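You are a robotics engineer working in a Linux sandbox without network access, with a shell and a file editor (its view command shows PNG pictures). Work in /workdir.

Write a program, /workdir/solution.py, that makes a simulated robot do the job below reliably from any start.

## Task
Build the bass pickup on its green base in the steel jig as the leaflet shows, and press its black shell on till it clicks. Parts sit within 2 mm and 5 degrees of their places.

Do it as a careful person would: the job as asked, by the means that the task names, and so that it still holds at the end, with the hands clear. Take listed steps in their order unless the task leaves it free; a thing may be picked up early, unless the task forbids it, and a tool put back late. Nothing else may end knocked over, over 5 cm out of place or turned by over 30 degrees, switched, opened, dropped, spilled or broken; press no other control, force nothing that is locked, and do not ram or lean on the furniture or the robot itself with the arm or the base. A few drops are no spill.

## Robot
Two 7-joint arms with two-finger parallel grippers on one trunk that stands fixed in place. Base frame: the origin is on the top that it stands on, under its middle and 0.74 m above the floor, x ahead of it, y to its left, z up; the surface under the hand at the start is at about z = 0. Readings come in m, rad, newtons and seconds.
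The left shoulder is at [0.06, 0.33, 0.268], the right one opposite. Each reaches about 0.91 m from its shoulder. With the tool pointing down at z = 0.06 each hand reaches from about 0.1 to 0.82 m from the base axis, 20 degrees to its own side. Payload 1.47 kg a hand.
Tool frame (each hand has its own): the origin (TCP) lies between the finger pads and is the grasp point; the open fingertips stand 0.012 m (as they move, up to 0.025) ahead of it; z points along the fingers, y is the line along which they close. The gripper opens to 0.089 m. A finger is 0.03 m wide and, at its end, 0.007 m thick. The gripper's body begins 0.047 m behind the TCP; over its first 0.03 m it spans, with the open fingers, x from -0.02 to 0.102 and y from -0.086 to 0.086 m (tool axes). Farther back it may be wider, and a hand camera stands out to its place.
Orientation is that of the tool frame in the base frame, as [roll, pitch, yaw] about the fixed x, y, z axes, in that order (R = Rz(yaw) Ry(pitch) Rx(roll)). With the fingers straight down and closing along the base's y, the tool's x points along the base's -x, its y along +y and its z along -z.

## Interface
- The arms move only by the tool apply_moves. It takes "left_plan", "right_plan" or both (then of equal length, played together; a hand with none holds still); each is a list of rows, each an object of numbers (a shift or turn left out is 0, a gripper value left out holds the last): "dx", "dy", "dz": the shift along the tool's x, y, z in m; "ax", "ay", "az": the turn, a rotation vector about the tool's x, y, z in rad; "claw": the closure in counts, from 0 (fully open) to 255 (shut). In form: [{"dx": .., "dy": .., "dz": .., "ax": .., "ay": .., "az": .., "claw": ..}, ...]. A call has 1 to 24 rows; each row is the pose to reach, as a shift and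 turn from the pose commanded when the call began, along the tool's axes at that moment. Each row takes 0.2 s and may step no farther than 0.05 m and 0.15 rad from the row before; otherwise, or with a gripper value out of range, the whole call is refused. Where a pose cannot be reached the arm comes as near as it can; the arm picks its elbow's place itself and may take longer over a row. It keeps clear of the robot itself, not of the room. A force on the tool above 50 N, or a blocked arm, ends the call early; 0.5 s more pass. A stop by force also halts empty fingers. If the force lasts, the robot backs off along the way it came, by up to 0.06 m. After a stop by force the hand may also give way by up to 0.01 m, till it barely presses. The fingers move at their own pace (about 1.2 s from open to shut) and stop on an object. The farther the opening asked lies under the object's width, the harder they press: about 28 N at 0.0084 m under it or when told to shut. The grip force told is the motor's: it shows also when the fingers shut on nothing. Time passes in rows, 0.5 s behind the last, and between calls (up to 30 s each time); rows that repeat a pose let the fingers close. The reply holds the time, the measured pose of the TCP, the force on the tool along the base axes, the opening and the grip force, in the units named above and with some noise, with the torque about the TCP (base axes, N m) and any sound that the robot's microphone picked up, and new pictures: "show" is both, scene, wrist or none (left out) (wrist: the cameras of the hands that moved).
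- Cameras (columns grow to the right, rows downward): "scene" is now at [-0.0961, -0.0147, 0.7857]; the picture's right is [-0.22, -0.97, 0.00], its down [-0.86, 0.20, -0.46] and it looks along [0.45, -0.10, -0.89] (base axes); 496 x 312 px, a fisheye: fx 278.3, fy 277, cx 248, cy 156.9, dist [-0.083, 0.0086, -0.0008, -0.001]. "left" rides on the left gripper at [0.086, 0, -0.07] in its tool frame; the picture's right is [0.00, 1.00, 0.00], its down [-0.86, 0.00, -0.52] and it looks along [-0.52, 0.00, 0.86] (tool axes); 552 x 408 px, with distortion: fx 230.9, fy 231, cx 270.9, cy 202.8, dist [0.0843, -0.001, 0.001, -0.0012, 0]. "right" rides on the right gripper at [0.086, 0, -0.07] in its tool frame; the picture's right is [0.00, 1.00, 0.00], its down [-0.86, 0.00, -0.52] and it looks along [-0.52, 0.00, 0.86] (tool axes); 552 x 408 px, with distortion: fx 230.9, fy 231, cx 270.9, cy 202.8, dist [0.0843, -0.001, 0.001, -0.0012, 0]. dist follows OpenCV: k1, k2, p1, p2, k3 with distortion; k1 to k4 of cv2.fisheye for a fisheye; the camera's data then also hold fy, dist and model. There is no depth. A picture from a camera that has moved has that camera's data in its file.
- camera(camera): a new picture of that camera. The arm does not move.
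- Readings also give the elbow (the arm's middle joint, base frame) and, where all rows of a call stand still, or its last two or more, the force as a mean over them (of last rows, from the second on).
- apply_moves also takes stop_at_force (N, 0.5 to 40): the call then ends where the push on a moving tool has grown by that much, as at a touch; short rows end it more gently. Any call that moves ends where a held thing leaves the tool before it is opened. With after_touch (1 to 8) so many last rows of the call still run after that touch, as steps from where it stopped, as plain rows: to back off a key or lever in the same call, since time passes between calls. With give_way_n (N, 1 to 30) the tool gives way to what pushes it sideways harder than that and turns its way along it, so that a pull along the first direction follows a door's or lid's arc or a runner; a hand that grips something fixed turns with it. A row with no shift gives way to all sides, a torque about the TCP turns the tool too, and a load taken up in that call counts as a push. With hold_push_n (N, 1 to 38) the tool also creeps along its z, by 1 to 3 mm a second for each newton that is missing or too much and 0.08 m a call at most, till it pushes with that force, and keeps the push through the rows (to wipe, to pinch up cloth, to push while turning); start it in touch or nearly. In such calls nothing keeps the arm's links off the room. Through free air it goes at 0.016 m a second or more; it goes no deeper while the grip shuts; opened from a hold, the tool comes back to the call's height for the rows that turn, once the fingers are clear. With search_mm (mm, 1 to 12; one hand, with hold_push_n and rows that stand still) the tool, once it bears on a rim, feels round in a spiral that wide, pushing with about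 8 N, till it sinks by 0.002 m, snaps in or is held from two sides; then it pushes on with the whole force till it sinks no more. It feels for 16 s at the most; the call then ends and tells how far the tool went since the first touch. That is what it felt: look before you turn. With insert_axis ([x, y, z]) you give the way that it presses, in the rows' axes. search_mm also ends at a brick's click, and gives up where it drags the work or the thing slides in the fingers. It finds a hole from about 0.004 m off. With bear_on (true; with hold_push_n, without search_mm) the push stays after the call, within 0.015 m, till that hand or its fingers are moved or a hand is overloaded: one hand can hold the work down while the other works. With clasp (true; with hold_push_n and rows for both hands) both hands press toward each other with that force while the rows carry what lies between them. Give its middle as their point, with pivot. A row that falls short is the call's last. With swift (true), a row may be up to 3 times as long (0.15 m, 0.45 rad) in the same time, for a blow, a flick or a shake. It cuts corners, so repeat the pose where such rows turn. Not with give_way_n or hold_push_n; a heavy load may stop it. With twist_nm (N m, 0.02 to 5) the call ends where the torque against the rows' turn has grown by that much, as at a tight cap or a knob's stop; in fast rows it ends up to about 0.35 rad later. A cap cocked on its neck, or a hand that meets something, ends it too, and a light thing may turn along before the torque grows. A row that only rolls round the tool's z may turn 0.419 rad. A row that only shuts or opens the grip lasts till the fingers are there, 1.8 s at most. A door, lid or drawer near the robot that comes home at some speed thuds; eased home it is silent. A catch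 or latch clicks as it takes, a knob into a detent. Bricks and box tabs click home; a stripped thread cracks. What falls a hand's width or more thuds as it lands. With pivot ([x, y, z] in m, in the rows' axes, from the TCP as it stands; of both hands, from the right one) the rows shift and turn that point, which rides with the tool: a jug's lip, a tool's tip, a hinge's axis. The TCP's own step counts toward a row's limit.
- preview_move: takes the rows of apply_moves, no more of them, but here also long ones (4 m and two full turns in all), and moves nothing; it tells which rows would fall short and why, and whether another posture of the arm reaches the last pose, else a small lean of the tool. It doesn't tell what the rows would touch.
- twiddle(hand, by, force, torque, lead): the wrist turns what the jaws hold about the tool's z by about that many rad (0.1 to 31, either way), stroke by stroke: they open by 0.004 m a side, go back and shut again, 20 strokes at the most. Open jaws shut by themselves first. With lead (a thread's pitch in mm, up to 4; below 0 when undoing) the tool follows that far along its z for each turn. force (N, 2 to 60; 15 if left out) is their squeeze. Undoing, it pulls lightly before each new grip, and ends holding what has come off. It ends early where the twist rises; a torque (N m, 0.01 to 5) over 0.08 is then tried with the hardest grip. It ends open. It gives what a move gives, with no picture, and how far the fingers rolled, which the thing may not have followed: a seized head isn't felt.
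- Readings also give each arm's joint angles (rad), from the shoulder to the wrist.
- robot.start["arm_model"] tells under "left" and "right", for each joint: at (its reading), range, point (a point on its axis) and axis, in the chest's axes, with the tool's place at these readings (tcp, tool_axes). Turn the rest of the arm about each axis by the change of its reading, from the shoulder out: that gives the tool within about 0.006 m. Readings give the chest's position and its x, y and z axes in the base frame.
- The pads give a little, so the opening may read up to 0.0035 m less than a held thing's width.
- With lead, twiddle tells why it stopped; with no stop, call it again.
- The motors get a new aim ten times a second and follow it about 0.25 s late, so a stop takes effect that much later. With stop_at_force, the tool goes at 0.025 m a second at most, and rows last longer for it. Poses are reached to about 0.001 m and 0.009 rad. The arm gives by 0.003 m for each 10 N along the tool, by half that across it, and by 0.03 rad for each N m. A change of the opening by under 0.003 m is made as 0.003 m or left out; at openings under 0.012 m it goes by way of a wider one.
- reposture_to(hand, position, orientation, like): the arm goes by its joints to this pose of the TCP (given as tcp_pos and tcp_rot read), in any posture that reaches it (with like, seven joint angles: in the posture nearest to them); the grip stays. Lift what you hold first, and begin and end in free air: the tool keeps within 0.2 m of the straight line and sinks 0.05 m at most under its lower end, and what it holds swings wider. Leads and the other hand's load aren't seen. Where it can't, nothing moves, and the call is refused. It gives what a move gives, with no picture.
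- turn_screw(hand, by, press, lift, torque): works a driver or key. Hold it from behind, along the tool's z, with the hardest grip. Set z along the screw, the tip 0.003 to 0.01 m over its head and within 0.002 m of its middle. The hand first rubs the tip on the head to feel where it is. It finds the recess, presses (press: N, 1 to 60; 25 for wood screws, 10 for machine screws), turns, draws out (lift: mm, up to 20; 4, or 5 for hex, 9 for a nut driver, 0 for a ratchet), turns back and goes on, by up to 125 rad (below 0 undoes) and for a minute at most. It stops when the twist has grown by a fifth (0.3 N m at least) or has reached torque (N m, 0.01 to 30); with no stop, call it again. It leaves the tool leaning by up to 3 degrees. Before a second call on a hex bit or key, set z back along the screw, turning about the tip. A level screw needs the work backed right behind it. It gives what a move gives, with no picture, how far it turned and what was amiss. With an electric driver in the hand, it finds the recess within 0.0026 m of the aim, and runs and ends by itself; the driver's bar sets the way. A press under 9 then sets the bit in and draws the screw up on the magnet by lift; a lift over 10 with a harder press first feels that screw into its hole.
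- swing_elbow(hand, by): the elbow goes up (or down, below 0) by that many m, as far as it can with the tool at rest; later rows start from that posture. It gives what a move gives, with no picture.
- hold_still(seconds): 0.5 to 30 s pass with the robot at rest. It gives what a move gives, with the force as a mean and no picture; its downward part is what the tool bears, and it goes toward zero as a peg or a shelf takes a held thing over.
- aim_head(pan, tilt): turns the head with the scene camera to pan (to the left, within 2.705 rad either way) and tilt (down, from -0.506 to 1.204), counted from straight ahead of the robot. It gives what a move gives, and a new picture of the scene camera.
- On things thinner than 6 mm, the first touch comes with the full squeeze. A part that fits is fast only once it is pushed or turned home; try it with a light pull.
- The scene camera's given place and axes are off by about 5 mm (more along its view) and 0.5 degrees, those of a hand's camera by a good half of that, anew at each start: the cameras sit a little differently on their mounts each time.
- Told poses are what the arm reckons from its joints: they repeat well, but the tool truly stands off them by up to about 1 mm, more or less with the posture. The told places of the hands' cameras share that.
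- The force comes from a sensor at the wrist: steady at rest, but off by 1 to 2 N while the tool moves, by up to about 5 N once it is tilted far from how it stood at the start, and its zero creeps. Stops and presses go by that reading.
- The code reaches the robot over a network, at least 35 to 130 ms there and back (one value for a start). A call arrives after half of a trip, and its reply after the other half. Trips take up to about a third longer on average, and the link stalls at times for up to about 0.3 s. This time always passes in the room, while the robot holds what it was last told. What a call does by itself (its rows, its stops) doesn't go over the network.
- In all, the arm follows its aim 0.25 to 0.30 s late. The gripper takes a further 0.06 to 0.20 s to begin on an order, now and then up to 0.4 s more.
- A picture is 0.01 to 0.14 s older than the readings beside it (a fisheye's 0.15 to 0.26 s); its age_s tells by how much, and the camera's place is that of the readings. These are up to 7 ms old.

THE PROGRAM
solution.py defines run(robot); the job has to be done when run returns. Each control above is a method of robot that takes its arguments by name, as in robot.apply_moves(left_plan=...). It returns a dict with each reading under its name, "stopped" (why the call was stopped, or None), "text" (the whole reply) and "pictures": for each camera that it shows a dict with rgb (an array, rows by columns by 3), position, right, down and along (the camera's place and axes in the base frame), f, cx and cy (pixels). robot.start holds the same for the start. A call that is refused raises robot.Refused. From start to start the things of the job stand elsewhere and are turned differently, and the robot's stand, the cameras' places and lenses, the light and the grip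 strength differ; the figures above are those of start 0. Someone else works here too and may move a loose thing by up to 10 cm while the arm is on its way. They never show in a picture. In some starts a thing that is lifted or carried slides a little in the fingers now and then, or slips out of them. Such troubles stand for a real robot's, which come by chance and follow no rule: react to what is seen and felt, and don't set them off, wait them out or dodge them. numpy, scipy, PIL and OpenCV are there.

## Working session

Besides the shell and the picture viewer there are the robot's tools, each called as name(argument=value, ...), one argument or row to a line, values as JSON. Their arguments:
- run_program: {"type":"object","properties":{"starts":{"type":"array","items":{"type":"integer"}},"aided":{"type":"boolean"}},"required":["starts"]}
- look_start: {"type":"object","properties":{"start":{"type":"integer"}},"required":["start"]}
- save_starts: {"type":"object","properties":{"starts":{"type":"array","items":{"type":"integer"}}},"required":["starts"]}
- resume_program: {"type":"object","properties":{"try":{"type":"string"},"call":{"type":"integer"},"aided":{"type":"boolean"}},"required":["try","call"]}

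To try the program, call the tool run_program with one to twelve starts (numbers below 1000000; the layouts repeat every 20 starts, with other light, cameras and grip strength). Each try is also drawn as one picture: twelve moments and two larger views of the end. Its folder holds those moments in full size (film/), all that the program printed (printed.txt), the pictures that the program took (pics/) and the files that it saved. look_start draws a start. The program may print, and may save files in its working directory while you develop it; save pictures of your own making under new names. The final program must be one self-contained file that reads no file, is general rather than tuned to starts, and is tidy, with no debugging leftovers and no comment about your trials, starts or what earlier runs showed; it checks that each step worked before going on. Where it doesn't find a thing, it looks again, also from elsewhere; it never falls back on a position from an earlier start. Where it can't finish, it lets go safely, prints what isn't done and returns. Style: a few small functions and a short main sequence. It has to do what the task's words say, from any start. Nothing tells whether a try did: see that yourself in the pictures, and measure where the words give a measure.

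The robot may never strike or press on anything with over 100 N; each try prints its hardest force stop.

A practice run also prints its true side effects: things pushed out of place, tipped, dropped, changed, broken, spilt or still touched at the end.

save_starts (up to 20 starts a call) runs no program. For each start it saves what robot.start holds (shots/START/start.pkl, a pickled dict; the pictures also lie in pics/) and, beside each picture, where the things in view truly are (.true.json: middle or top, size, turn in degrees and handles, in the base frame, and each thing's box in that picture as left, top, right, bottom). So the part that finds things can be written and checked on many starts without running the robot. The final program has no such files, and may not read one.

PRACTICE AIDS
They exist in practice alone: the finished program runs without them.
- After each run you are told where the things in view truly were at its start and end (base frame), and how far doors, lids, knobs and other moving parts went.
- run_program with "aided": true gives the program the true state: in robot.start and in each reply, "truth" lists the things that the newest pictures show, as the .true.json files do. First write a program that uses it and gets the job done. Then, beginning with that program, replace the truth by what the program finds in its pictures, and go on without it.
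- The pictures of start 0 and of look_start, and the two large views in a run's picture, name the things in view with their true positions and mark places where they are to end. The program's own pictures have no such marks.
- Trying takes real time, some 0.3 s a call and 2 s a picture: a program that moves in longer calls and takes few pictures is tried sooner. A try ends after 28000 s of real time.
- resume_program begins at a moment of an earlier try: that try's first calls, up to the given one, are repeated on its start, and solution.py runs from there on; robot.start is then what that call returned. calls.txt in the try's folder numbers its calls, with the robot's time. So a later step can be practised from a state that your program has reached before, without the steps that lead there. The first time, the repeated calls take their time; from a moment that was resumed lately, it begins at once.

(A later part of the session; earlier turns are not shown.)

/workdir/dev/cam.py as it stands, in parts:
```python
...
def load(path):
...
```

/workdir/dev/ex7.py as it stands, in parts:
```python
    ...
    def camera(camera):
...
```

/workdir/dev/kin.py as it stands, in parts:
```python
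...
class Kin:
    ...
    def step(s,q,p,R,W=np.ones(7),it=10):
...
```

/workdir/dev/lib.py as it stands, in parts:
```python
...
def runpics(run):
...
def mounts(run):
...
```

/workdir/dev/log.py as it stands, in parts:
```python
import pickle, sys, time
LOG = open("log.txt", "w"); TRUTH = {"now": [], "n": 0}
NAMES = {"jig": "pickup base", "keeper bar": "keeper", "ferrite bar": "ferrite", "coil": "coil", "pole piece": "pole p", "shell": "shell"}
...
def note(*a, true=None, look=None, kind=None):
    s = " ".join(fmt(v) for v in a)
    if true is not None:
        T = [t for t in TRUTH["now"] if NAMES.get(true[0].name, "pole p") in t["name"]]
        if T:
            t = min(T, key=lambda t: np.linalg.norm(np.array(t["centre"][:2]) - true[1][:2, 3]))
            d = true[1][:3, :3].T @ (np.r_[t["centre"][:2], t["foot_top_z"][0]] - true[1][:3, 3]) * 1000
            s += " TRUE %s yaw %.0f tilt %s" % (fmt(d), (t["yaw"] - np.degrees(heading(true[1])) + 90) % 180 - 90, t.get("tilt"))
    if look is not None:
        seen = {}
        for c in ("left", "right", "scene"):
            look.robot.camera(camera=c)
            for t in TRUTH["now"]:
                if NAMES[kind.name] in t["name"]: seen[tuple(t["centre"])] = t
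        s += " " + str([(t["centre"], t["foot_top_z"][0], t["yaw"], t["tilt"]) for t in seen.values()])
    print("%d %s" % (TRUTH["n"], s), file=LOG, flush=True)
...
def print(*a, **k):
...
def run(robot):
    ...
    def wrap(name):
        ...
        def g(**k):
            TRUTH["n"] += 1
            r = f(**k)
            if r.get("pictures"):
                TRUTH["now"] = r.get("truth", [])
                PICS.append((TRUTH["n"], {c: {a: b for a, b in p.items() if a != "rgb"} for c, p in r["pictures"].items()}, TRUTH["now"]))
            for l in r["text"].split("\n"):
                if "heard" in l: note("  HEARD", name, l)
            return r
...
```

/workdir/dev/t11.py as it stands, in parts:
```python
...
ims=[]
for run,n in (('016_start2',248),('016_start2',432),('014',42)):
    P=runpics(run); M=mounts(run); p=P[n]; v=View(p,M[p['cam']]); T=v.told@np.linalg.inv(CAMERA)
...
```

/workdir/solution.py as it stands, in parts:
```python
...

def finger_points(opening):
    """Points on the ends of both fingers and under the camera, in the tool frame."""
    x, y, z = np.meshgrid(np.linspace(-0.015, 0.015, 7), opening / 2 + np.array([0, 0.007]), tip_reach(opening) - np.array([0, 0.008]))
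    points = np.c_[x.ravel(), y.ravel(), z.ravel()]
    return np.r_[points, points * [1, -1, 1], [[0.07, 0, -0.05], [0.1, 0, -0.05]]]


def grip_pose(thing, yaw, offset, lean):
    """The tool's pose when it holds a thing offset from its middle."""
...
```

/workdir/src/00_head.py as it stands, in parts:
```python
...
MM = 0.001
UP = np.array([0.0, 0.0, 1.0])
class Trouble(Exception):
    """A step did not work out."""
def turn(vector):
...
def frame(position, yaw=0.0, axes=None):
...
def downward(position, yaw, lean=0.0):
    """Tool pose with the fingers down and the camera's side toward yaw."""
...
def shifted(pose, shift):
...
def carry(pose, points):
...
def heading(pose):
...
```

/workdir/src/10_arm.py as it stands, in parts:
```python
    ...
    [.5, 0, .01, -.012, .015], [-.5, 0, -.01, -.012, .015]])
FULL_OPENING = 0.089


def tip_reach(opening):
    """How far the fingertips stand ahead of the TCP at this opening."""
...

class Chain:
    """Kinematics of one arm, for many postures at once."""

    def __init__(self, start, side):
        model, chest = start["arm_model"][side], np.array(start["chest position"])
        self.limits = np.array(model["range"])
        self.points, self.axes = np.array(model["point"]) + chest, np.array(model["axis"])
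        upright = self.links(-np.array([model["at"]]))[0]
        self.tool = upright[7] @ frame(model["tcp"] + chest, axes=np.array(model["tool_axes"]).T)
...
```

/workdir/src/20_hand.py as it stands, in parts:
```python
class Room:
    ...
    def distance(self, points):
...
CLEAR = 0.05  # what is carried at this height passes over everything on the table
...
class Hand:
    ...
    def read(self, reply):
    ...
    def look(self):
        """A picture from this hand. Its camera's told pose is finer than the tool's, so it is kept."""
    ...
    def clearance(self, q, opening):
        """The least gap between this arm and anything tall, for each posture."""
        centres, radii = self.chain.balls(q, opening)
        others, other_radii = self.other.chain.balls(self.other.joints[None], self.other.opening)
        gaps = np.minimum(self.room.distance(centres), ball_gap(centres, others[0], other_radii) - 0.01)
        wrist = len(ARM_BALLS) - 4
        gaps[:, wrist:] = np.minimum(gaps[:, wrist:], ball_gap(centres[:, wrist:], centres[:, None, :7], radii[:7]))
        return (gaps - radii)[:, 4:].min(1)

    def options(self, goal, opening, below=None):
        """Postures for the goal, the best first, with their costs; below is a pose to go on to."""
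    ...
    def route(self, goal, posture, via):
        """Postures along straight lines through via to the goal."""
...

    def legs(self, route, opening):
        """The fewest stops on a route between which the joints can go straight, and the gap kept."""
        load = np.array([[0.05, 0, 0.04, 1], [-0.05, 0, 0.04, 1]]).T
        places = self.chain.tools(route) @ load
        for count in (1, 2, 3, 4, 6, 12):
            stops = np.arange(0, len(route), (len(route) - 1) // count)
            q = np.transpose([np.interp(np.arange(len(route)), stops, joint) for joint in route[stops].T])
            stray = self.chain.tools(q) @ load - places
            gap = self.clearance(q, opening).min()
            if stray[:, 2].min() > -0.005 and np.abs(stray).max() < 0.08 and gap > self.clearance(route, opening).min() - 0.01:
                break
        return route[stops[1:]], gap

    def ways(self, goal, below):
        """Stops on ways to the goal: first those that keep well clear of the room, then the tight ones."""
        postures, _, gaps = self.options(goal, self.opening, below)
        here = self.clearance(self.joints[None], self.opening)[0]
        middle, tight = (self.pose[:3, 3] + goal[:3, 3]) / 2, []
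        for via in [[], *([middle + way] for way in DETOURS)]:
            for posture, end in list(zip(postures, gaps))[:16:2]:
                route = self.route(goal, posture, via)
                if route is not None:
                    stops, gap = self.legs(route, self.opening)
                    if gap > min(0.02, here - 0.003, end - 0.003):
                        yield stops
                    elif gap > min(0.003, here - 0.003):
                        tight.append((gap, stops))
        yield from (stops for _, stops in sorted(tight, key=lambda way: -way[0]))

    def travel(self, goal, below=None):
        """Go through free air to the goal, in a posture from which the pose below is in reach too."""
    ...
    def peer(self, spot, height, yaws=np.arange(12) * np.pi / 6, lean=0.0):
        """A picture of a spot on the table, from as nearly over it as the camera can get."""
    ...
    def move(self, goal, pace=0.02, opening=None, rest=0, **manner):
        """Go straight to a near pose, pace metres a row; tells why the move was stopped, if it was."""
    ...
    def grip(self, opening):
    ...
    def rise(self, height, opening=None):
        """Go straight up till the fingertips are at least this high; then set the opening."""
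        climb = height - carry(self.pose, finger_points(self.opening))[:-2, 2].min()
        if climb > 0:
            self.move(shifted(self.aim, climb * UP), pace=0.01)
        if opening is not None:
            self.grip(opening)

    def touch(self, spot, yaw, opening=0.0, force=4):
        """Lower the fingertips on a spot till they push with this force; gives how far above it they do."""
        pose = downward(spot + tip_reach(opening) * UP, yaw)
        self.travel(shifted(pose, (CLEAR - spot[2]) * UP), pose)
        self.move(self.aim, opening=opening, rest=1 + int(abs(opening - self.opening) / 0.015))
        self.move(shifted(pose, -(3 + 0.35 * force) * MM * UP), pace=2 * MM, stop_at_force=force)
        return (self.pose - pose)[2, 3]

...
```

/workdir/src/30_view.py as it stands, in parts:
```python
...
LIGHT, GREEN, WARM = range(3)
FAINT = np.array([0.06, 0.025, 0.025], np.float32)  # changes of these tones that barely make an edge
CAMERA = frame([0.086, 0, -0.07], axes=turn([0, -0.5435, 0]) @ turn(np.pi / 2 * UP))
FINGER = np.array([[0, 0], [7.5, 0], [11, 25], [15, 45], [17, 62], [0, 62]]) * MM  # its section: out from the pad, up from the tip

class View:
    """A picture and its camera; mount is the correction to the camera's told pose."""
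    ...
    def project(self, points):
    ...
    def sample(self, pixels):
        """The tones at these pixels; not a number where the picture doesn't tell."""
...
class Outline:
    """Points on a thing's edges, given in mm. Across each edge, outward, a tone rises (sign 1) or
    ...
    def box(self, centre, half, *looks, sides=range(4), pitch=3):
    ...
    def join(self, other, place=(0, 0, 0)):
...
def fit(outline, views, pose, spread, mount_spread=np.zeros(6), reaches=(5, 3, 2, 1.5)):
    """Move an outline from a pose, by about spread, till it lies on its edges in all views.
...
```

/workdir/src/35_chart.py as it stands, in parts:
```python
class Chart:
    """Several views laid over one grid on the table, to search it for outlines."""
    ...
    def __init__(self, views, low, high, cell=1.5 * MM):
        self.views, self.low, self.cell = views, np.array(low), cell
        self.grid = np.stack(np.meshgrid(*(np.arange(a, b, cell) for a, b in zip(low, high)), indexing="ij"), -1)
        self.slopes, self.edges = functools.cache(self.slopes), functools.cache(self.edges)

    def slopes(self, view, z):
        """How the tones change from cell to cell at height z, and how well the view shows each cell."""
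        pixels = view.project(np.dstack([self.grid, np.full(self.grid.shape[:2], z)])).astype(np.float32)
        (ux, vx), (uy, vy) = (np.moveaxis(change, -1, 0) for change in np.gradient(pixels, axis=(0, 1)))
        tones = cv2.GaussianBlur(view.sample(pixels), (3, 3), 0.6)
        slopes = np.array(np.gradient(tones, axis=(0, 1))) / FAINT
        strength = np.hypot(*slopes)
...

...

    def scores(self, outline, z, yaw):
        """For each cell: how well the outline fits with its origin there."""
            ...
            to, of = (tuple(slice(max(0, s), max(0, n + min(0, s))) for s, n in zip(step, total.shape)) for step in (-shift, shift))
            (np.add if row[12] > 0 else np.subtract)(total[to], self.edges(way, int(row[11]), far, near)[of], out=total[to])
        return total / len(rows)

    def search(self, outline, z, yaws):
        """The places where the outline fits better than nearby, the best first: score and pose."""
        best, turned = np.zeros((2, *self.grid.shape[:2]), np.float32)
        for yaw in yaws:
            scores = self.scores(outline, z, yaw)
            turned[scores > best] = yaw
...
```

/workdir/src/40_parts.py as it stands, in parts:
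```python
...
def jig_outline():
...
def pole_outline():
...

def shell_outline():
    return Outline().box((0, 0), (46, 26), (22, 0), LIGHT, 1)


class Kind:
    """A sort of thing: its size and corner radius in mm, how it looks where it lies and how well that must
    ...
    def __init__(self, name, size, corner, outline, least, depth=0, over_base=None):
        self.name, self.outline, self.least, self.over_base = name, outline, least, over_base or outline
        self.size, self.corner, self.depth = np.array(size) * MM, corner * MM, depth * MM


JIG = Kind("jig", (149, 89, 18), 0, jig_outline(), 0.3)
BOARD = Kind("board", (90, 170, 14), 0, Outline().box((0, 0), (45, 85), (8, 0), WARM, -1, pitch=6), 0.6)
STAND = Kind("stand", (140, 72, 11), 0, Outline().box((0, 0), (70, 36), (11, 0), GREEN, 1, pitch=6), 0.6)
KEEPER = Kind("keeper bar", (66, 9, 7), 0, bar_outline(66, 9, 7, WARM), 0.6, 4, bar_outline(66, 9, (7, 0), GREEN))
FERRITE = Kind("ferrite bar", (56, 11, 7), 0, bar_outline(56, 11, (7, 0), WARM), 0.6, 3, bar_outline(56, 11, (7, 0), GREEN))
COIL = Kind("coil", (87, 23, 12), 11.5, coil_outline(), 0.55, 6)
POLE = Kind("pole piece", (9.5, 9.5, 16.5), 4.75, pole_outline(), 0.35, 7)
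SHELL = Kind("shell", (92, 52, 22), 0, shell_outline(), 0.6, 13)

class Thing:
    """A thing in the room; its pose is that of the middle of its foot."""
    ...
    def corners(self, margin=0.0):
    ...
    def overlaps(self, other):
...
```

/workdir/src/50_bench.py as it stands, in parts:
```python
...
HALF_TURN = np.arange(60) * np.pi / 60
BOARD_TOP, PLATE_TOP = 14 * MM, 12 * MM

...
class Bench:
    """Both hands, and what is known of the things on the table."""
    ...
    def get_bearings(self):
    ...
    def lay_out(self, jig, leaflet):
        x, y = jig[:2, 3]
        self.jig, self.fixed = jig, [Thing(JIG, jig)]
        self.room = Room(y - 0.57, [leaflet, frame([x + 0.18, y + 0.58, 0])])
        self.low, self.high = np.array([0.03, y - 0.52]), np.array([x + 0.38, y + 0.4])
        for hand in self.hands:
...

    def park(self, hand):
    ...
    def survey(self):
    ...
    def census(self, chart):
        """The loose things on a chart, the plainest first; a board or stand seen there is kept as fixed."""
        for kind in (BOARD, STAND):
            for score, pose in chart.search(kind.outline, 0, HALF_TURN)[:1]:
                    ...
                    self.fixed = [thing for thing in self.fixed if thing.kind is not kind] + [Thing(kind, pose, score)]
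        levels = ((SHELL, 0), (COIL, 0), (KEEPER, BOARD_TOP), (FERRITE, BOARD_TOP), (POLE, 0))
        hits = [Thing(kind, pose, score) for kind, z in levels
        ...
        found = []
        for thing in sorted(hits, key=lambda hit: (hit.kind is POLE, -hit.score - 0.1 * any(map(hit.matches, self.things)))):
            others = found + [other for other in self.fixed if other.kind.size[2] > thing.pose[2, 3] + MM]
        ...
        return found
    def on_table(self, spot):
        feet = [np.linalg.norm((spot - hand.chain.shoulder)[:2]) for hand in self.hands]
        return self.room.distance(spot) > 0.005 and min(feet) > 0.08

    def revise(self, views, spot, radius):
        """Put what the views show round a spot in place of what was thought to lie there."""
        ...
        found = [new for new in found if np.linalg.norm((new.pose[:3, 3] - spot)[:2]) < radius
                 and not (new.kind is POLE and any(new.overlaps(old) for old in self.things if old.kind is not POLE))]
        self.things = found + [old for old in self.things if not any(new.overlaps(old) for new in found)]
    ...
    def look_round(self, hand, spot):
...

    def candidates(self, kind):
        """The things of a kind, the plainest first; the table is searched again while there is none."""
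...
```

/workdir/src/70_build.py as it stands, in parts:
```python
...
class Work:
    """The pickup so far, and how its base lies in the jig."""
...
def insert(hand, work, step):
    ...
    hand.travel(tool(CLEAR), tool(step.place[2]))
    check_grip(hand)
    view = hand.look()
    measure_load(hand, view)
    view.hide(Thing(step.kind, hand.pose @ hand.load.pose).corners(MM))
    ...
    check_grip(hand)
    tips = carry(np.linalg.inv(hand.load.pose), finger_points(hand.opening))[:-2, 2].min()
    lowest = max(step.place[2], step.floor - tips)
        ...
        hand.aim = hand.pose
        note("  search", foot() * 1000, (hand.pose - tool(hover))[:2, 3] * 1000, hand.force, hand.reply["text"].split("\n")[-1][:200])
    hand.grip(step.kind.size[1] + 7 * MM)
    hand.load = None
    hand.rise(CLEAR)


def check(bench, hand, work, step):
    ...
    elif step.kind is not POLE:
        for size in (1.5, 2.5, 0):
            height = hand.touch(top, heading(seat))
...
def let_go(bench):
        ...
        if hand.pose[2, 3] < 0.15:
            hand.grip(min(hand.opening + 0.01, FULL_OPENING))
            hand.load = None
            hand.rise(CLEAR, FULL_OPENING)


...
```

View /workdir/tmp/a.png

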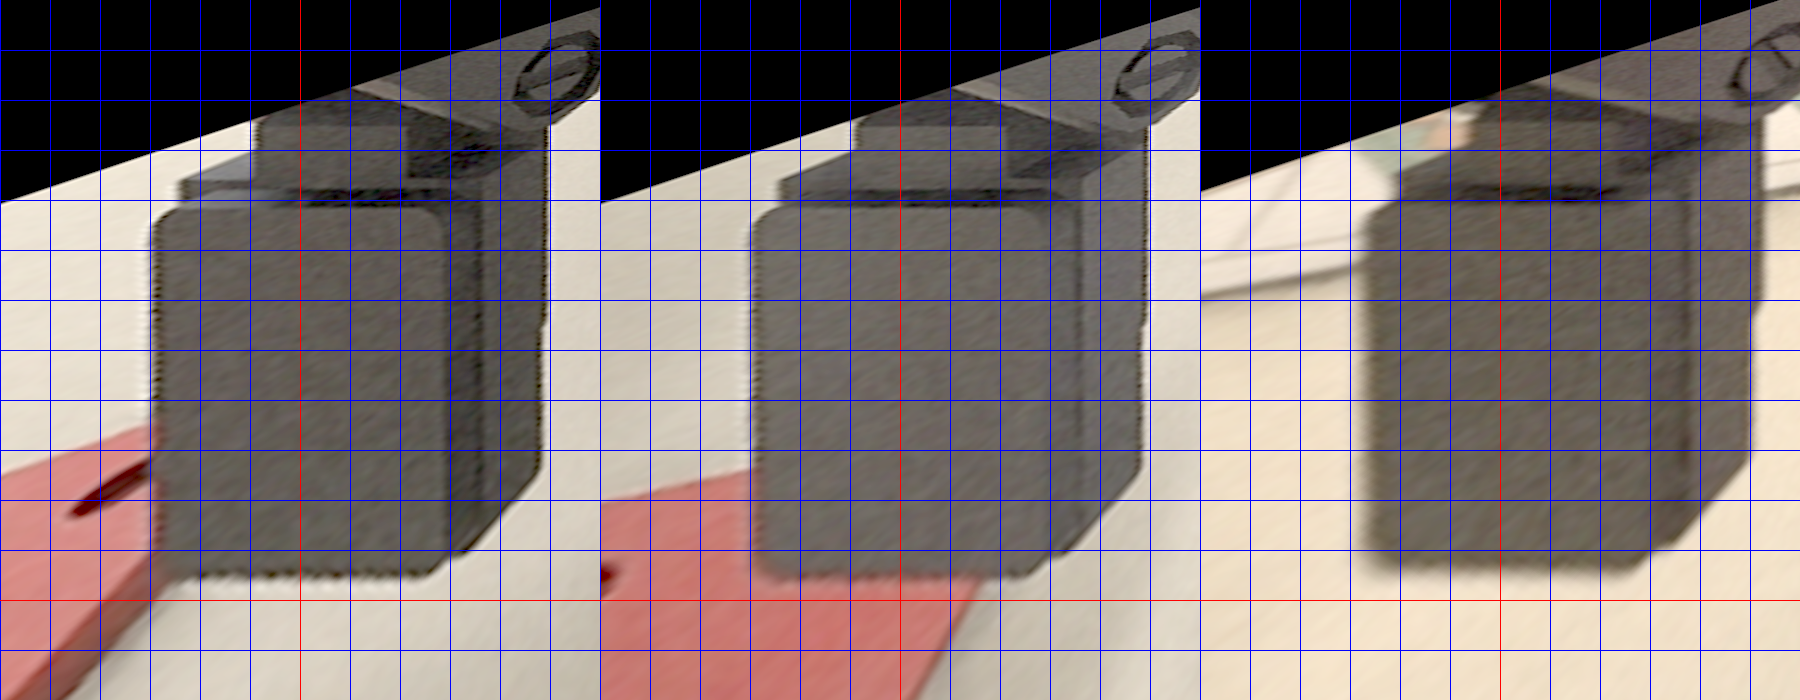

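```bash
cd /workdir; python - <<'E'
p='src/35_chart.py'; s=open(p).read()
s=s.replace('''        self.slopes, self.edges = functools.cache(self.slopes), functools.cache(self.edges)
''','')
a=s.index('    def slopes('); b=s.index('    def scores(')
s=s[:a]+'''    def slopes(self, view, z, tone):
        """How a tone changes from cell to cell at height z, and how well the view shows each cell."""
        pixels = view.project(np.dstack([self.grid, np.full(self.grid.shape[:2], z)])).astype(np.float32)
        (ux, vx), (uy, vy) = (np.moveaxis(change, -1, 0) for change in np.gradient(pixels, axis=(0, 1)))
        slopes = np.array(np.gradient(cv2.GaussianBlur(view.sample(pixels)[..., tone], (3, 3), 0.6))) / FAINT[tone]
        strength = np.hypot(*slopes)
        weight = np.where(np.isnan(strength), 0, np.minimum(np.abs(ux * vy - uy * vx), 3) ** 2)
        return np.nan_to_num(slopes / np.sqrt(strength ** 2 + 1)), weight

    def edges(self, tone, far, near):
        """For each of the ways across the table: how clearly the views show the tone rising along it."""
        total, weights = np.zeros((2, self.WAYS, *self.grid.shape[:2]), np.float32)
        ways = turn(np.outer(np.arange(self.WAYS), 2 * np.pi / self.WAYS * UP))[:, :2, 0].astype(np.float32)
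        for view, z in itertools.product(self.views, {far, near} - {None}):
            slopes, weight = self.slopes(view, z, tone)
            toward = (view.camera[:2, 3] - self.grid).astype(np.float32)
            for way, across in enumerate(ways):
                share = weight if far == near else weight * ((toward @ across > 0) == (z == near))
                rise = across[0] * slopes[0] + across[1] * slopes[1]
                total[way] += rise * np.abs(rise) * share
                weights[way] += share
        return total / (weights + 0.1)

'''+s[b:]
s=s.replace("def scores(self, outline, z, yaw):","def scores(self, outline, z, yaw, edges):")
s=s.replace("self.edges(way, int(row[11]), far, near)[of]","edges(int(row[11]), far, near)[way][of]")
s=s.replace('''        for yaw in yaws:
            scores = self.scores(outline, z, yaw)''','''        edges = functools.cache(self.edges)
        for yaw in yaws:
            scores = self.scores(outline, z, yaw, edges)''')
open(p,'w').write(s)

p='src/40_parts.py'; s=open(p).read()
s=s.replace('''def shell_outline''','''def lying_pole_outline():
    pole = Outline().box((0, 0), (8.25, 4.75), 4.75, WARM, 1, sides=[1, 3], pitch=1.5)
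    return pole.box((0, 0), (8.25, 4.75), (8.8, 0.7), WARM, 1, sides=[0, 2], pitch=1)


def shell_outline''')
s=s.replace('''SHELL = Kind(''','''LYING_POLE = Kind("lying pole piece", (16.5, 9.5, 9.5), 0, lying_pole_outline(), 0.35, 8.5)
SHELL = Kind(''')
s=s.replace('''KEEPER = Kind(''','''TRAY = Kind("tray", (190, 80, 28), 0, Outline().box((0, 0), (95, 40), (28, 0), GREEN, 1, pitch=6), 0.5)
KEEPER = Kind(''')
open(p,'w').write(s)
E
cd dev; python - <<'E'
import json,glob
T=[t for f in glob.glob('/workdir/shots/0/pics/*.true.json') for t in json.load(open(f))['things']]
print([ {k:t[k] for k in t if k in('name','size','centre','yaw')} for t in T if 'tray' in t['name']][:1])
E
cat > t12.py <<'E'
from lib import *
import resource,time
P=runpics('016_start2'); M=mounts('016_start2')
def near(p,T):
    t=min(T,key=lambda t:np.linalg.norm(t['centre'][:2]-p[:2,3])); return '%s:%.0f'%(t['name'][:6].replace(' ',''),np.linalg.norm(t['centre'][:2]-p[:2,3])*1000)+('L' if t['tilt']>45 else '')
for sel in ([n for n in P if 1<n<53],[n for n in P if 413<n<433],[248],[429],[432],[236]):
    V=[View(P[n],M[P[n]['cam']],0.089) for n in sel]; T=[t for n in sel for t in P[n]['truth']]
    C=Chart(V,(0.03,-0.48),(0.67,0.5)); t=time.time()
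    for k,z in ((TRAY,0),(POLE,0),(LYING_POLE,0)):
        R=C.search(k.outline,z,[0] if k is POLE else HALF_TURN); print(sel[0],k.name,round(time.time()-t,1),resource.getrusage(0).ru_maxrss//1024,' '.join('%.2f(%s)'%(s,near(p,T)) for s,p in R[:2 if k is TRAY else 14 if len(sel)>1 else 3]))
E
python t12.py
```

```text
[{'name': 'scrap tray', 'centre': [0.316, 0.46, 0.014], 'size': [0.085, 0.21, 0.028], 'yaw': -90.0}]
5 tray 1.8 318 0.67(scrap:11) 0.65(scrap:2)
5 pole piece 2.2 318 0.76(polep:1) 0.76(polep:1) 0.75(polep:2) 0.73(poles:59) 0.72(polep:1) 0.70(polep:1) 0.69(polep:1) 0.66(keeper:27) 0.65(poles:59) 0.64(scrap:97) 0.62(poles:29) 0.62(polep:1) 0.61(polep:1) 0.54(keeper:27)
5 lying pole piece 3.9 334 0.74(keeper:17) 0.64(scrap:95) 0.58(keeper:2) 0.55(keeper:22) 0.55(keeper:26) 0.49(scrap:97) 0.47(keeper:187) 0.47(scrap:97) 0.46(scrap:73) 0.46(keeper:18) 0.44(scrap:88) 0.44(scrap:94) 0.43(scrap:85) 0.42(keeper:185)
414 tray 1.1 334 0.45(scrap:8) 0.43(scrap:5)
414 pole piece 1.3 334 0.73(poles:61) 0.58(polep:20) 0.58(scrap:90) 0.54(polep:12) 0.54(pickup:24) 0.53(polep:12) 0.52(scrap:101) 0.48(polep:17) 0.46(polep:26) 0.46(leafle:142) 0.45(scrap:90) 0.43(polep:24) 0.42(polep:34) 0.41(poles:30)
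414 lying pole piece 2.3 334 0.55(polep:2L) 0.48(scrap:96) 0.47(scrap:95) 0.45(poles:63) 0.43(leafle:91) 0.42(leafle:96) 0.41(scrap:104) 0.40(pickup:38) 0.40(polep:9) 0.40(polep:15) 0.40(polep:8) 0.38(polep:28) 0.37(polep:11) 0.37(poles:55)
248 tray 0.7 334 0.30(poles:25) 0.27(poles:56)
248 pole piece 0.8 334 0.57(polep:7L) 0.55(polep:5L) 0.48(polep:4)
248 lying pole piece 1.2 334 0.67(polep:2L) 0.50(poles:57) 0.46(poles:56)
429 tray 0.7 334 0.40(poles:25) 0.35(poles:44)
429 pole piece 0.8 334 0.73(poles:61) 0.70(poles:30) 0.65(poles:60)
429 lying pole piece 1.2 334 0.57(polep:1L) 0.45(poles:63) 0.37(poles:29)
432 tray 0.8 334 0.34(poles:27) 0.33(poles:25)
432 pole piece 0.8 334 0.88(pickup:24) 0.88(polep:26) 0.88(pickup:4)
432 lying pole piece 1.2 334 0.62(polep:3L) 0.57(polep:3) 0.57(polep:9)
236 tray 0.8 334 0.32(poles:27) 0.29(poles:72)
236 pole piece 0.8 334 0.85(polep:1) 0.46(poles:7) 0.46(poles:18)
236 lying pole piece 1.2 334 0.51(poles:57) 0.44(poles:59) 0.42(poles:56)
```

```bash
cd /workdir; python - <<'E'
p='src/40_parts.py'; s=open(p).read()
s=s.replace('''TRAY = Kind("tray", (190, 80, 28), 0, Outline().box((0, 0), (95, 40), (28, 0), GREEN, 1, pitch=6), 0.5)''','''TRAY = Kind("tray", (220, 95, 28), 0, Outline().box((0, 0), (105, 42.5), (28, 0), GREEN, 1, pitch=6), 0.55)''')
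s=s.replace("lying_pole_outline(), 0.35, 8.5)","lying_pole_outline(), 0.45, 11)").replace("pole_outline(), 0.35, 7)","pole_outline(), 0.45, 7)")
s=s.replace('''JIG = Kind("jig", (149, 89, 18), 0, jig_outline(), 0.3)''','''JIG = Kind("jig", (149, 89, 12), 0, jig_outline(), 0.3)
PICKUP = Kind("pickup", (100, 58, 38), 0, None, 1)''')
open(p,'w').write(s)

p='src/10_arm.py'; s=open(p).read()
s=s.replace('''FULL_OPENING = 0.089
''','''# Points under the camera and on the hand's back, in the tool frame.
BODY = np.array([(.07, 0, -.05), (.1, 0, -.05), *((-.02, y, z) for y in (-.06, -.03, 0, .03, .06) for z in (-.05, -.075)),
                 *((-.04, y, z) for y in (-.025, 0, .025) for z in (-.1, -.13, -.16))])
FINGER = np.array([[0, 0], [7.5, 0], [11, 25], [15, 45], [17, 62], [0, 62]]) * MM  # its section: out from the pad, up from the tip
FULL_OPENING = 0.089
''')
s=s.replace('''class Chain:''','''def finger_points(opening):
    """Points on both fingers, in the tool frame."""
    x, out, up = (g.ravel() for g in np.meshgrid(np.linspace(-15, 15, 7) * MM, [0, 1], np.arange(5) * 9 * MM))
    points = np.c_[x, opening / 2 + out * np.interp(up, FINGER[1:5, 1], FINGER[1:5, 0]), tip_reach(opening) - up]
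    return np.r_[points, points * [1, -1, 1]]


class Chain:''')
open(p,'w').write(s)

p='src/30_view.py'; s=open(p).read()
a=s.index('FINGER = '); b=s.index('\n',a)+1
s=s[:a]+s[b:]
open(p,'w').write(s)

p='src/20_hand.py'; s=open(p).read()
s=s.replace("finger_points(self.opening))[:-2, 2]","finger_points(self.opening))[:, 2]")
s=s.replace('''        return (gaps - radii)[:, 4:].min(1)''','''        gaps[:, wrist:wrist + 4] = np.minimum(gaps[:, wrist:wrist + 4], centres[:, wrist:wrist + 4, 2] - 0.025)
        return (gaps - radii)[:, 4:].min(1)''')
a=s.index('    def legs('); b=s.index('    def ways(')
s=s[:a]+'''    def legs(self, route):
        """The fewest stops on a route between which the joints can go straight, and the gap kept."""
        points = np.r_[finger_points(self.opening), BODY, self.load.corners() if self.load else BODY]
        tools, gap = self.chain.tools(route), self.clearance(route, self.opening).min()
        floor = min(carry(tool, points)[:, 2].min() for tool in tools[[0, -1]]) - 0.005
        for count in (1, 2, 3, 4, 6, 12):
            stops = np.arange(0, len(route), (len(route) - 1) // count)
            q = np.transpose([np.interp(np.arange(len(route)), stops, joint) for joint in route[stops].T])
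            swept, kept = self.chain.tools(q), self.clearance(q, self.opening).min()
            high = (swept[:, 2, :3] @ points.T + swept[:, 2, 3:]).min() > floor
            if high and np.abs(swept - tools)[:, :3, 3].max() < 0.08 and kept > gap - 0.01:
                break
        return route[stops[1:]], kept if high else -1

'''+s[b:]
s=s.replace("self.legs(route, self.opening)","self.legs(route)")
open(p,'w').write(s)

p='src/50_bench.py'; s=open(p).read()
s=s.replace("14 * MM, 12 * MM","14 * MM, 11.65 * MM")
s=s.replace("[Thing(JIG, jig)]","[Thing(JIG, jig), Thing(PICKUP, jig)]")
s=s.replace("np.array([x + 0.38, y + 0.4])","np.array([x + 0.4, y + 0.5])")
s=s.replace("for kind in (BOARD, STAND):","for kind in (BOARD, STAND, TRAY):").replace("a board or stand seen there","a board, stand or tray seen there")
s=s.replace("(POLE, 0))","(POLE, 0), (LYING_POLE, 0))")
s=s.replace('''        for thing in sorted(hits, key=lambda hit: (hit.kind is POLE, -hit.score - 0.1 * any(map(hit.matches, self.things)))):''',
'''        for thing in sorted(hits, key=lambda hit: (hit.kind.small, 0.1 * (hit.kind is POLE) - hit.score
                                                   - 0.1 * any(map(hit.matches, self.things)) * (not hit.kind.small))):''')
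s=s.replace("return self.room.distance(spot) > 0.005 and min(feet) > 0.08","return self.room.distance(spot) > 0.005 and min(feet) > 0.08 and spot[1] < self.jig[1, 3] + 0.44")
s=s.replace("not (new.kind is POLE and any(new.overlaps(old) for old in self.things if old.kind is not POLE))","not (new.kind.small and any(new.overlaps(old) for old in self.things if not old.kind.small))")
a=s.index('    def candidates(')
s=s[:a]+'''    def find(self, kinds):
        """The plainest thing of these kinds; the table is searched again while there is none."""
        for _ in range(3):
            things = [thing for thing in self.things if thing.kind in kinds]
            if things:
                return max(things, key=lambda thing: thing.score)
            self.survey()
        raise Trouble(f"no {kinds[0].name} was found")

    def forget(self, thing):
        self.things = [other for other in self.things if other is not thing]

    def free_spots(self):
        """Spots on the table, those with the most room round them first."""
        x, y = np.meshgrid(np.arange(0.16, 0.5, 0.025), self.jig[1, 3] + np.arange(-0.35, 0.3, 0.025))
        spots = np.c_[x.ravel(), y.ravel(), 0 * x.ravel()]
        gaps = [thing.distance(spots, level=True) for thing in self.fixed + self.things]
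        gaps += [np.linalg.norm((spots - hand.chain.shoulder)[:, :2], axis=1) - 0.14 for hand in self.hands]
        return spots[np.argsort(-np.min(gaps + [self.room.distance(spots) - 0.04], 0))]


'''
open(p,'w').write(s)

p='src/40_parts.py'; s=open(p).read()
s=s.replace('''corner * MM, depth * MM
''','''corner * MM, depth * MM
        self.small = max(size) < 20
''')
open(p,'w').write(s)
E
cat > src/60_grip.py <<'E'
# ---------------------------------------------------------------- picking up

PLAY = 0.012
STEEP = 1.2  # leaning this far, the hand can take a lying pole piece so as to set it on its end
ON_END = frame([LYING_POLE.size[0] / 2, 0, LYING_POLE.size[2] / 2], axes=turn([0, -np.pi / 2, 0]))


def grip_pose(thing, yaw, offset, lean):
    """The tool's pose when it holds a thing offset from its middle."""
    kind, tool = thing.kind, downward([0, 0, 0], yaw, lean)
    contact = [-0.008 * np.sign(lean), 0, tip_reach(kind.size[1])]
    spot = carry(frame(thing.pose[:3, 3], yaw), [offset, 0, kind.size[2] - kind.depth + 0.007 * abs(np.sin(lean))])
    return shifted(tool, spot - carry(tool, contact))


def grips(thing):
    """Ways to hold a thing: yaw, offset and lean, and what each costs."""
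    yaws = heading(thing.pose) + np.array([0, np.pi])
    if thing.kind.small:
        ways = [(0, 0, 0), (.005, 0, .5), (-.005, 0, .5), (.009, 0, 1), (-.009, 0, 1), (.014, 0, 3), (-.014, 0, 3),
                (0, -.3, 3), (0, .3, 3), (0, .6, 5)]
        if thing.kind is POLE:
            yaws = np.arange(0, 2 * np.pi, np.pi / 12)
        else:
            ways.append((0, STEEP, -6))
    else:
        ways = [(share * thing.kind.size[0], lean, 5 * abs(share) + 8 * abs(lean))
                for share in (0, .12, -.12, .24, -.24, .35, -.35) for lean in (0, -.25, .25, .5, .7)]
    return [((yaw, offset, lean), cost) for yaw in yaws for offset, lean, cost in ways]


def choose_grip(hands, thing, things):
    """The hand and the way of holding that keep best clear of everything else."""
    opening = thing.kind.size[1] + PLAY
    points, plans = np.r_[finger_points(opening), BODY], []
    for way, cost in grips(thing):
        pose = grip_pose(thing, *way)
        gap = min(other.distance(carry(pose, points)).min() for other in things if other is not thing)
        if gap > 0.001:
            plans += [(cost + 400 * max(0.008 - gap, 0), hand, way, pose) for hand in hands]
    best = np.inf, None, None
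    for cost, hand, way, pose in sorted(plans, key=lambda plan: plan[0]):
        if cost < best[0] - 0.3:
            efforts = hand.options(shifted(pose, CLEAR * UP), opening, pose)[1]
            reach = np.linalg.norm(pose[:2, 3] - hand.chain.shoulder[:2])
            if len(efforts) and cost + efforts[0] + 3 * abs(reach - 0.35) < best[0]:
                best = cost + efforts[0] + 3 * abs(reach - 0.35), hand, way
    if best[1] is None:
        raise Trouble(f"no hand can get at the {thing.kind.name}")
    return best[1:]


E
cat > src/65_pick.py <<'E'
def close_in(bench, kinds):
    """Go to a thing of these kinds and see it from above; gives the hand, the thing and the view."""
    for _ in range(8):
        thing = bench.find(kinds)
        spot = thing.pose[:3, 3]
        try:
            hand, (yaw, _, _) = choose_grip(bench.hands, thing, bench.fixed + bench.things)
        except Trouble:
            bench.forget(thing)
            continue
        bench.park(hand.other)
        views = hand.peer(spot, 0.15, [yaw]) or hand.peer(spot, 0.15) or hand.peer(spot, 0.22, lean=0.35)
        for new in filter(thing.matches, bench.revise(views, spot, 0.06)):
            return hand, new, views
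        print(f"the {thing.kind.name} is no longer at {spot.round(3)}")
        bench.forget(thing)
        bench.look_round(hand, spot)
    raise Trouble(f"no {kinds[0].name} is within reach")


def take(bench, hand, thing, views):
    """Take a thing that the views show and lift it; gives the lean of the grip."""
    kind = thing.kind
    bench.forget(thing)
    _, (yaw, offset, lean) = choose_grip([hand], thing, bench.fixed + bench.things)
    note("pick", kind.name, hand.side, thing.pose, thing.score, np.degrees(yaw), offset * 1000, lean)
    pose = grip_pose(thing, yaw, offset, lean)
    hand.travel(shifted(pose, CLEAR * UP), pose)
    hand.move(shifted(pose, 0.022 * UP), opening=kind.size[1] + PLAY, rest=5)
    views = views + [hand.look()]
    spread = np.array([.003, .003, .00005 if kind in (FERRITE, LYING_POLE) else .001, .002, .002, .0001 if kind is POLE else .05])
    thing.pose, met, _ = fit(kind.outline, views, thing.pose, spread)
    met = min(met, fit(kind.outline, views[-1:], thing.pose, spread / 4, reaches=(2,))[1])
    note("  fit", thing.pose, met, true=(kind, thing.pose))
    if met < 0.2:
        bench.look_round(hand, thing.pose[:3, 3])
        raise Trouble(f"the {kind.name} is no longer under the hand")
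    if kind is not POLE:
        yaw = heading(thing.pose) + np.pi * (np.cos(yaw - heading(thing.pose)) < 0)
    pose = grip_pose(thing, yaw, offset, lean)
    hand.move(shifted(pose, 0.018 * UP))
    hand.move(pose, pace=0.004, stop_at_force=4)
    hand.look()
    note("  down", (hand.pose - pose)[:3, 3] * 1000, hand.force, bool(hand.reply["stopped"]))
    if (hand.pose - pose)[2, 3] > kind.depth / 2.5 + 0.5 * MM:
        bench.look_round(hand, thing.pose[:3, 3])
        raise Trouble(f"the fingers met something beside the {kind.name}")
    hand.grip(0)
    hand.load = Thing(kind, np.linalg.inv(hand.pose) @ frame(thing.pose[:3, 3], heading(hand.pose)))
    hand.load.pose[1, 3] = 0
    check_grip(hand)
    hand.move(shifted(hand.aim, (CLEAR - thing.pose[2, 3]) * UP), pace=0.01)
    check_grip(hand)
    return lean


def check_grip(hand):
    kind = hand.load.kind
    if abs(hand.opening - kind.size[1]) > 1.5 * MM:
        note("  opening", hand.opening * 1000, hand.pose)
        raise Trouble(f"the {kind.name} is not in the fingers")


def resting_places(bench, hand):
    """Poses on the table in which the hand can put its load down, and from which it can be taken up again."""
    points, things = np.r_[finger_points(hand.opening + PLAY), BODY], bench.fixed + bench.things
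    for spot, yaw in itertools.product(bench.free_spots()[:60:3], heading(hand.pose) + np.radians([0, 45, -45, 90, -90, 135, -135, 180])):
        rest = Thing(hand.load.kind, frame(spot, yaw))
        pose = rest.pose @ np.linalg.inv(hand.load.pose)
        costs = hand.options(shifted(pose, CLEAR * UP), hand.opening, pose)[1]
        if len(costs) and costs[0] < 3 and min(thing.distance(carry(pose, points)).min() for thing in things) > 0.01:
            with contextlib.suppress(Trouble):
                if rest.kind is not LYING_POLE or choose_grip([hand], rest, things)[1][2] == STEEP:
                    yield rest, pose


def put_down(bench, hand):
    """Set the held thing on a free part of the table."""
    for rest, pose in itertools.islice(resting_places(bench, hand), 4):
        with contextlib.suppress(Trouble):
            hand.travel(shifted(pose, CLEAR * UP), pose)
            hand.move(shifted(pose, -4 * MM * UP), pace=2.5 * MM, stop_at_force=3)
            note("  put", rest.pose, (hand.pose - pose)[:3, 3] * 1000, hand.force, hand.opening * 1000)
            if (hand.pose - pose)[2, 3] < 6 * MM:
                hand.release(PLAY)
                bench.things.append(rest)
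                return
            hand.rise(CLEAR + 0.02)
    raise Trouble(f"there is no room to put the {hand.load.kind.name} down")


def pick(bench, kind):
    """Take up a thing of this kind, standing it up first if it has fallen; gives the hand that holds it."""
    for _ in range(4):
        hand, thing, views = close_in(bench, (POLE, LYING_POLE) if kind is POLE else (kind,))
        lean = take(bench, hand, thing, views)
        if thing.kind is kind:
            return hand
        if lean == STEEP:
            hand.load = Thing(POLE, hand.load.pose @ ON_END)
        put_down(bench, hand)
    raise Trouble(f"the {kind.name} does not stay on its end")


E
python - <<'E'
p='/workdir/src/20_hand.py'; s=open(p).read()
s=s.replace('''    def touch(''','''    def release(self, play):
        self.grip(min(self.opening + play, FULL_OPENING))
        self.load = None
        self.rise(CLEAR)

    def touch(''')
open(p,'w').write(s)
p='/workdir/src/70_build.py'; s=open(p).read()
s=s.replace("finger_points(hand.opening))[:-2, 2]","finger_points(hand.opening))[:, 2]")
s=s.replace('''    hand.grip(step.kind.size[1] + 7 * MM)
    hand.load = None
    hand.rise(CLEAR)
''','''    check_grip(hand)
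    hand.release(7 * MM)
''')
s=s.replace("for size in (1.5, 2.5, 0):","for size in (3, 5, 0):")
s=s.replace('''            hand.grip(min(hand.opening + 0.01, FULL_OPENING))
            hand.load = None
            hand.rise(CLEAR, FULL_OPENING)
''','''            hand.release(PLAY)
            hand.grip(FULL_OPENING)
''')
s=s.replace(''', hand.force, hand.reply["text"].split("\\n")[-1][:200])''',''', hand.force, (hand.reply["stopped"] or "")[:60])''')
open(p,'w').write(s)
p='/workdir/dev/log.py'; s=open(p).read()
s=s.replace('''        s += " " + str([(t["centre"], t["foot_top_z"][0], t["yaw"], t["tilt"]) for t in seen.values()])''','''        s += " " + str([(t["centre"], t["foot_top_z"][0], t["yaw"], t["tilt"]) for t in seen.values() if t["tilt"] > 1 or not kind.small or tuple(t["centre"]) not in TRUTH["seen"] and abs(t["centre"][2] - 0.03) > 0.0015])''')
s=s.replace('TRUTH = {"now": [], "n": 0}','TRUTH = {"now": [], "n": 0, "seen": set()}')
s=s.replace('''                TRUTH["now"] = r.get("truth", [])
''','''                TRUTH["now"] = r.get("truth", [])
                if TRUTH["n"] < 60: TRUTH["seen"] |= {tuple(t["centre"]) for t in TRUTH["now"]}
''')
open(p,'w').write(s)
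E
cat > dev/ex11.py <<'E'
def run(robot):
    bench, work = Bench(robot), Work()
    bench.get_bearings()
    for t in list(bench.things):
        if t.kind is POLE: t.score = 0.1
    hand = pick(bench, POLE)
    hand.look(); note("held", hand.load.pose, true=(POLE, hand.pose @ hand.load.pose))
    put_down(bench, hand)
E
./mk.sh dev/ex11.py; sed -n 244,250p runs/016_start2/calls.txt
```

```text
1182 solution.py
244 420.6 s reposture_to
245 420.8 s camera
246 425.5 s reposture_to
247 427.6 s apply_moves
248 427.9 s camera
249 429.0 s apply_moves
250 430.8 s apply_moves
```

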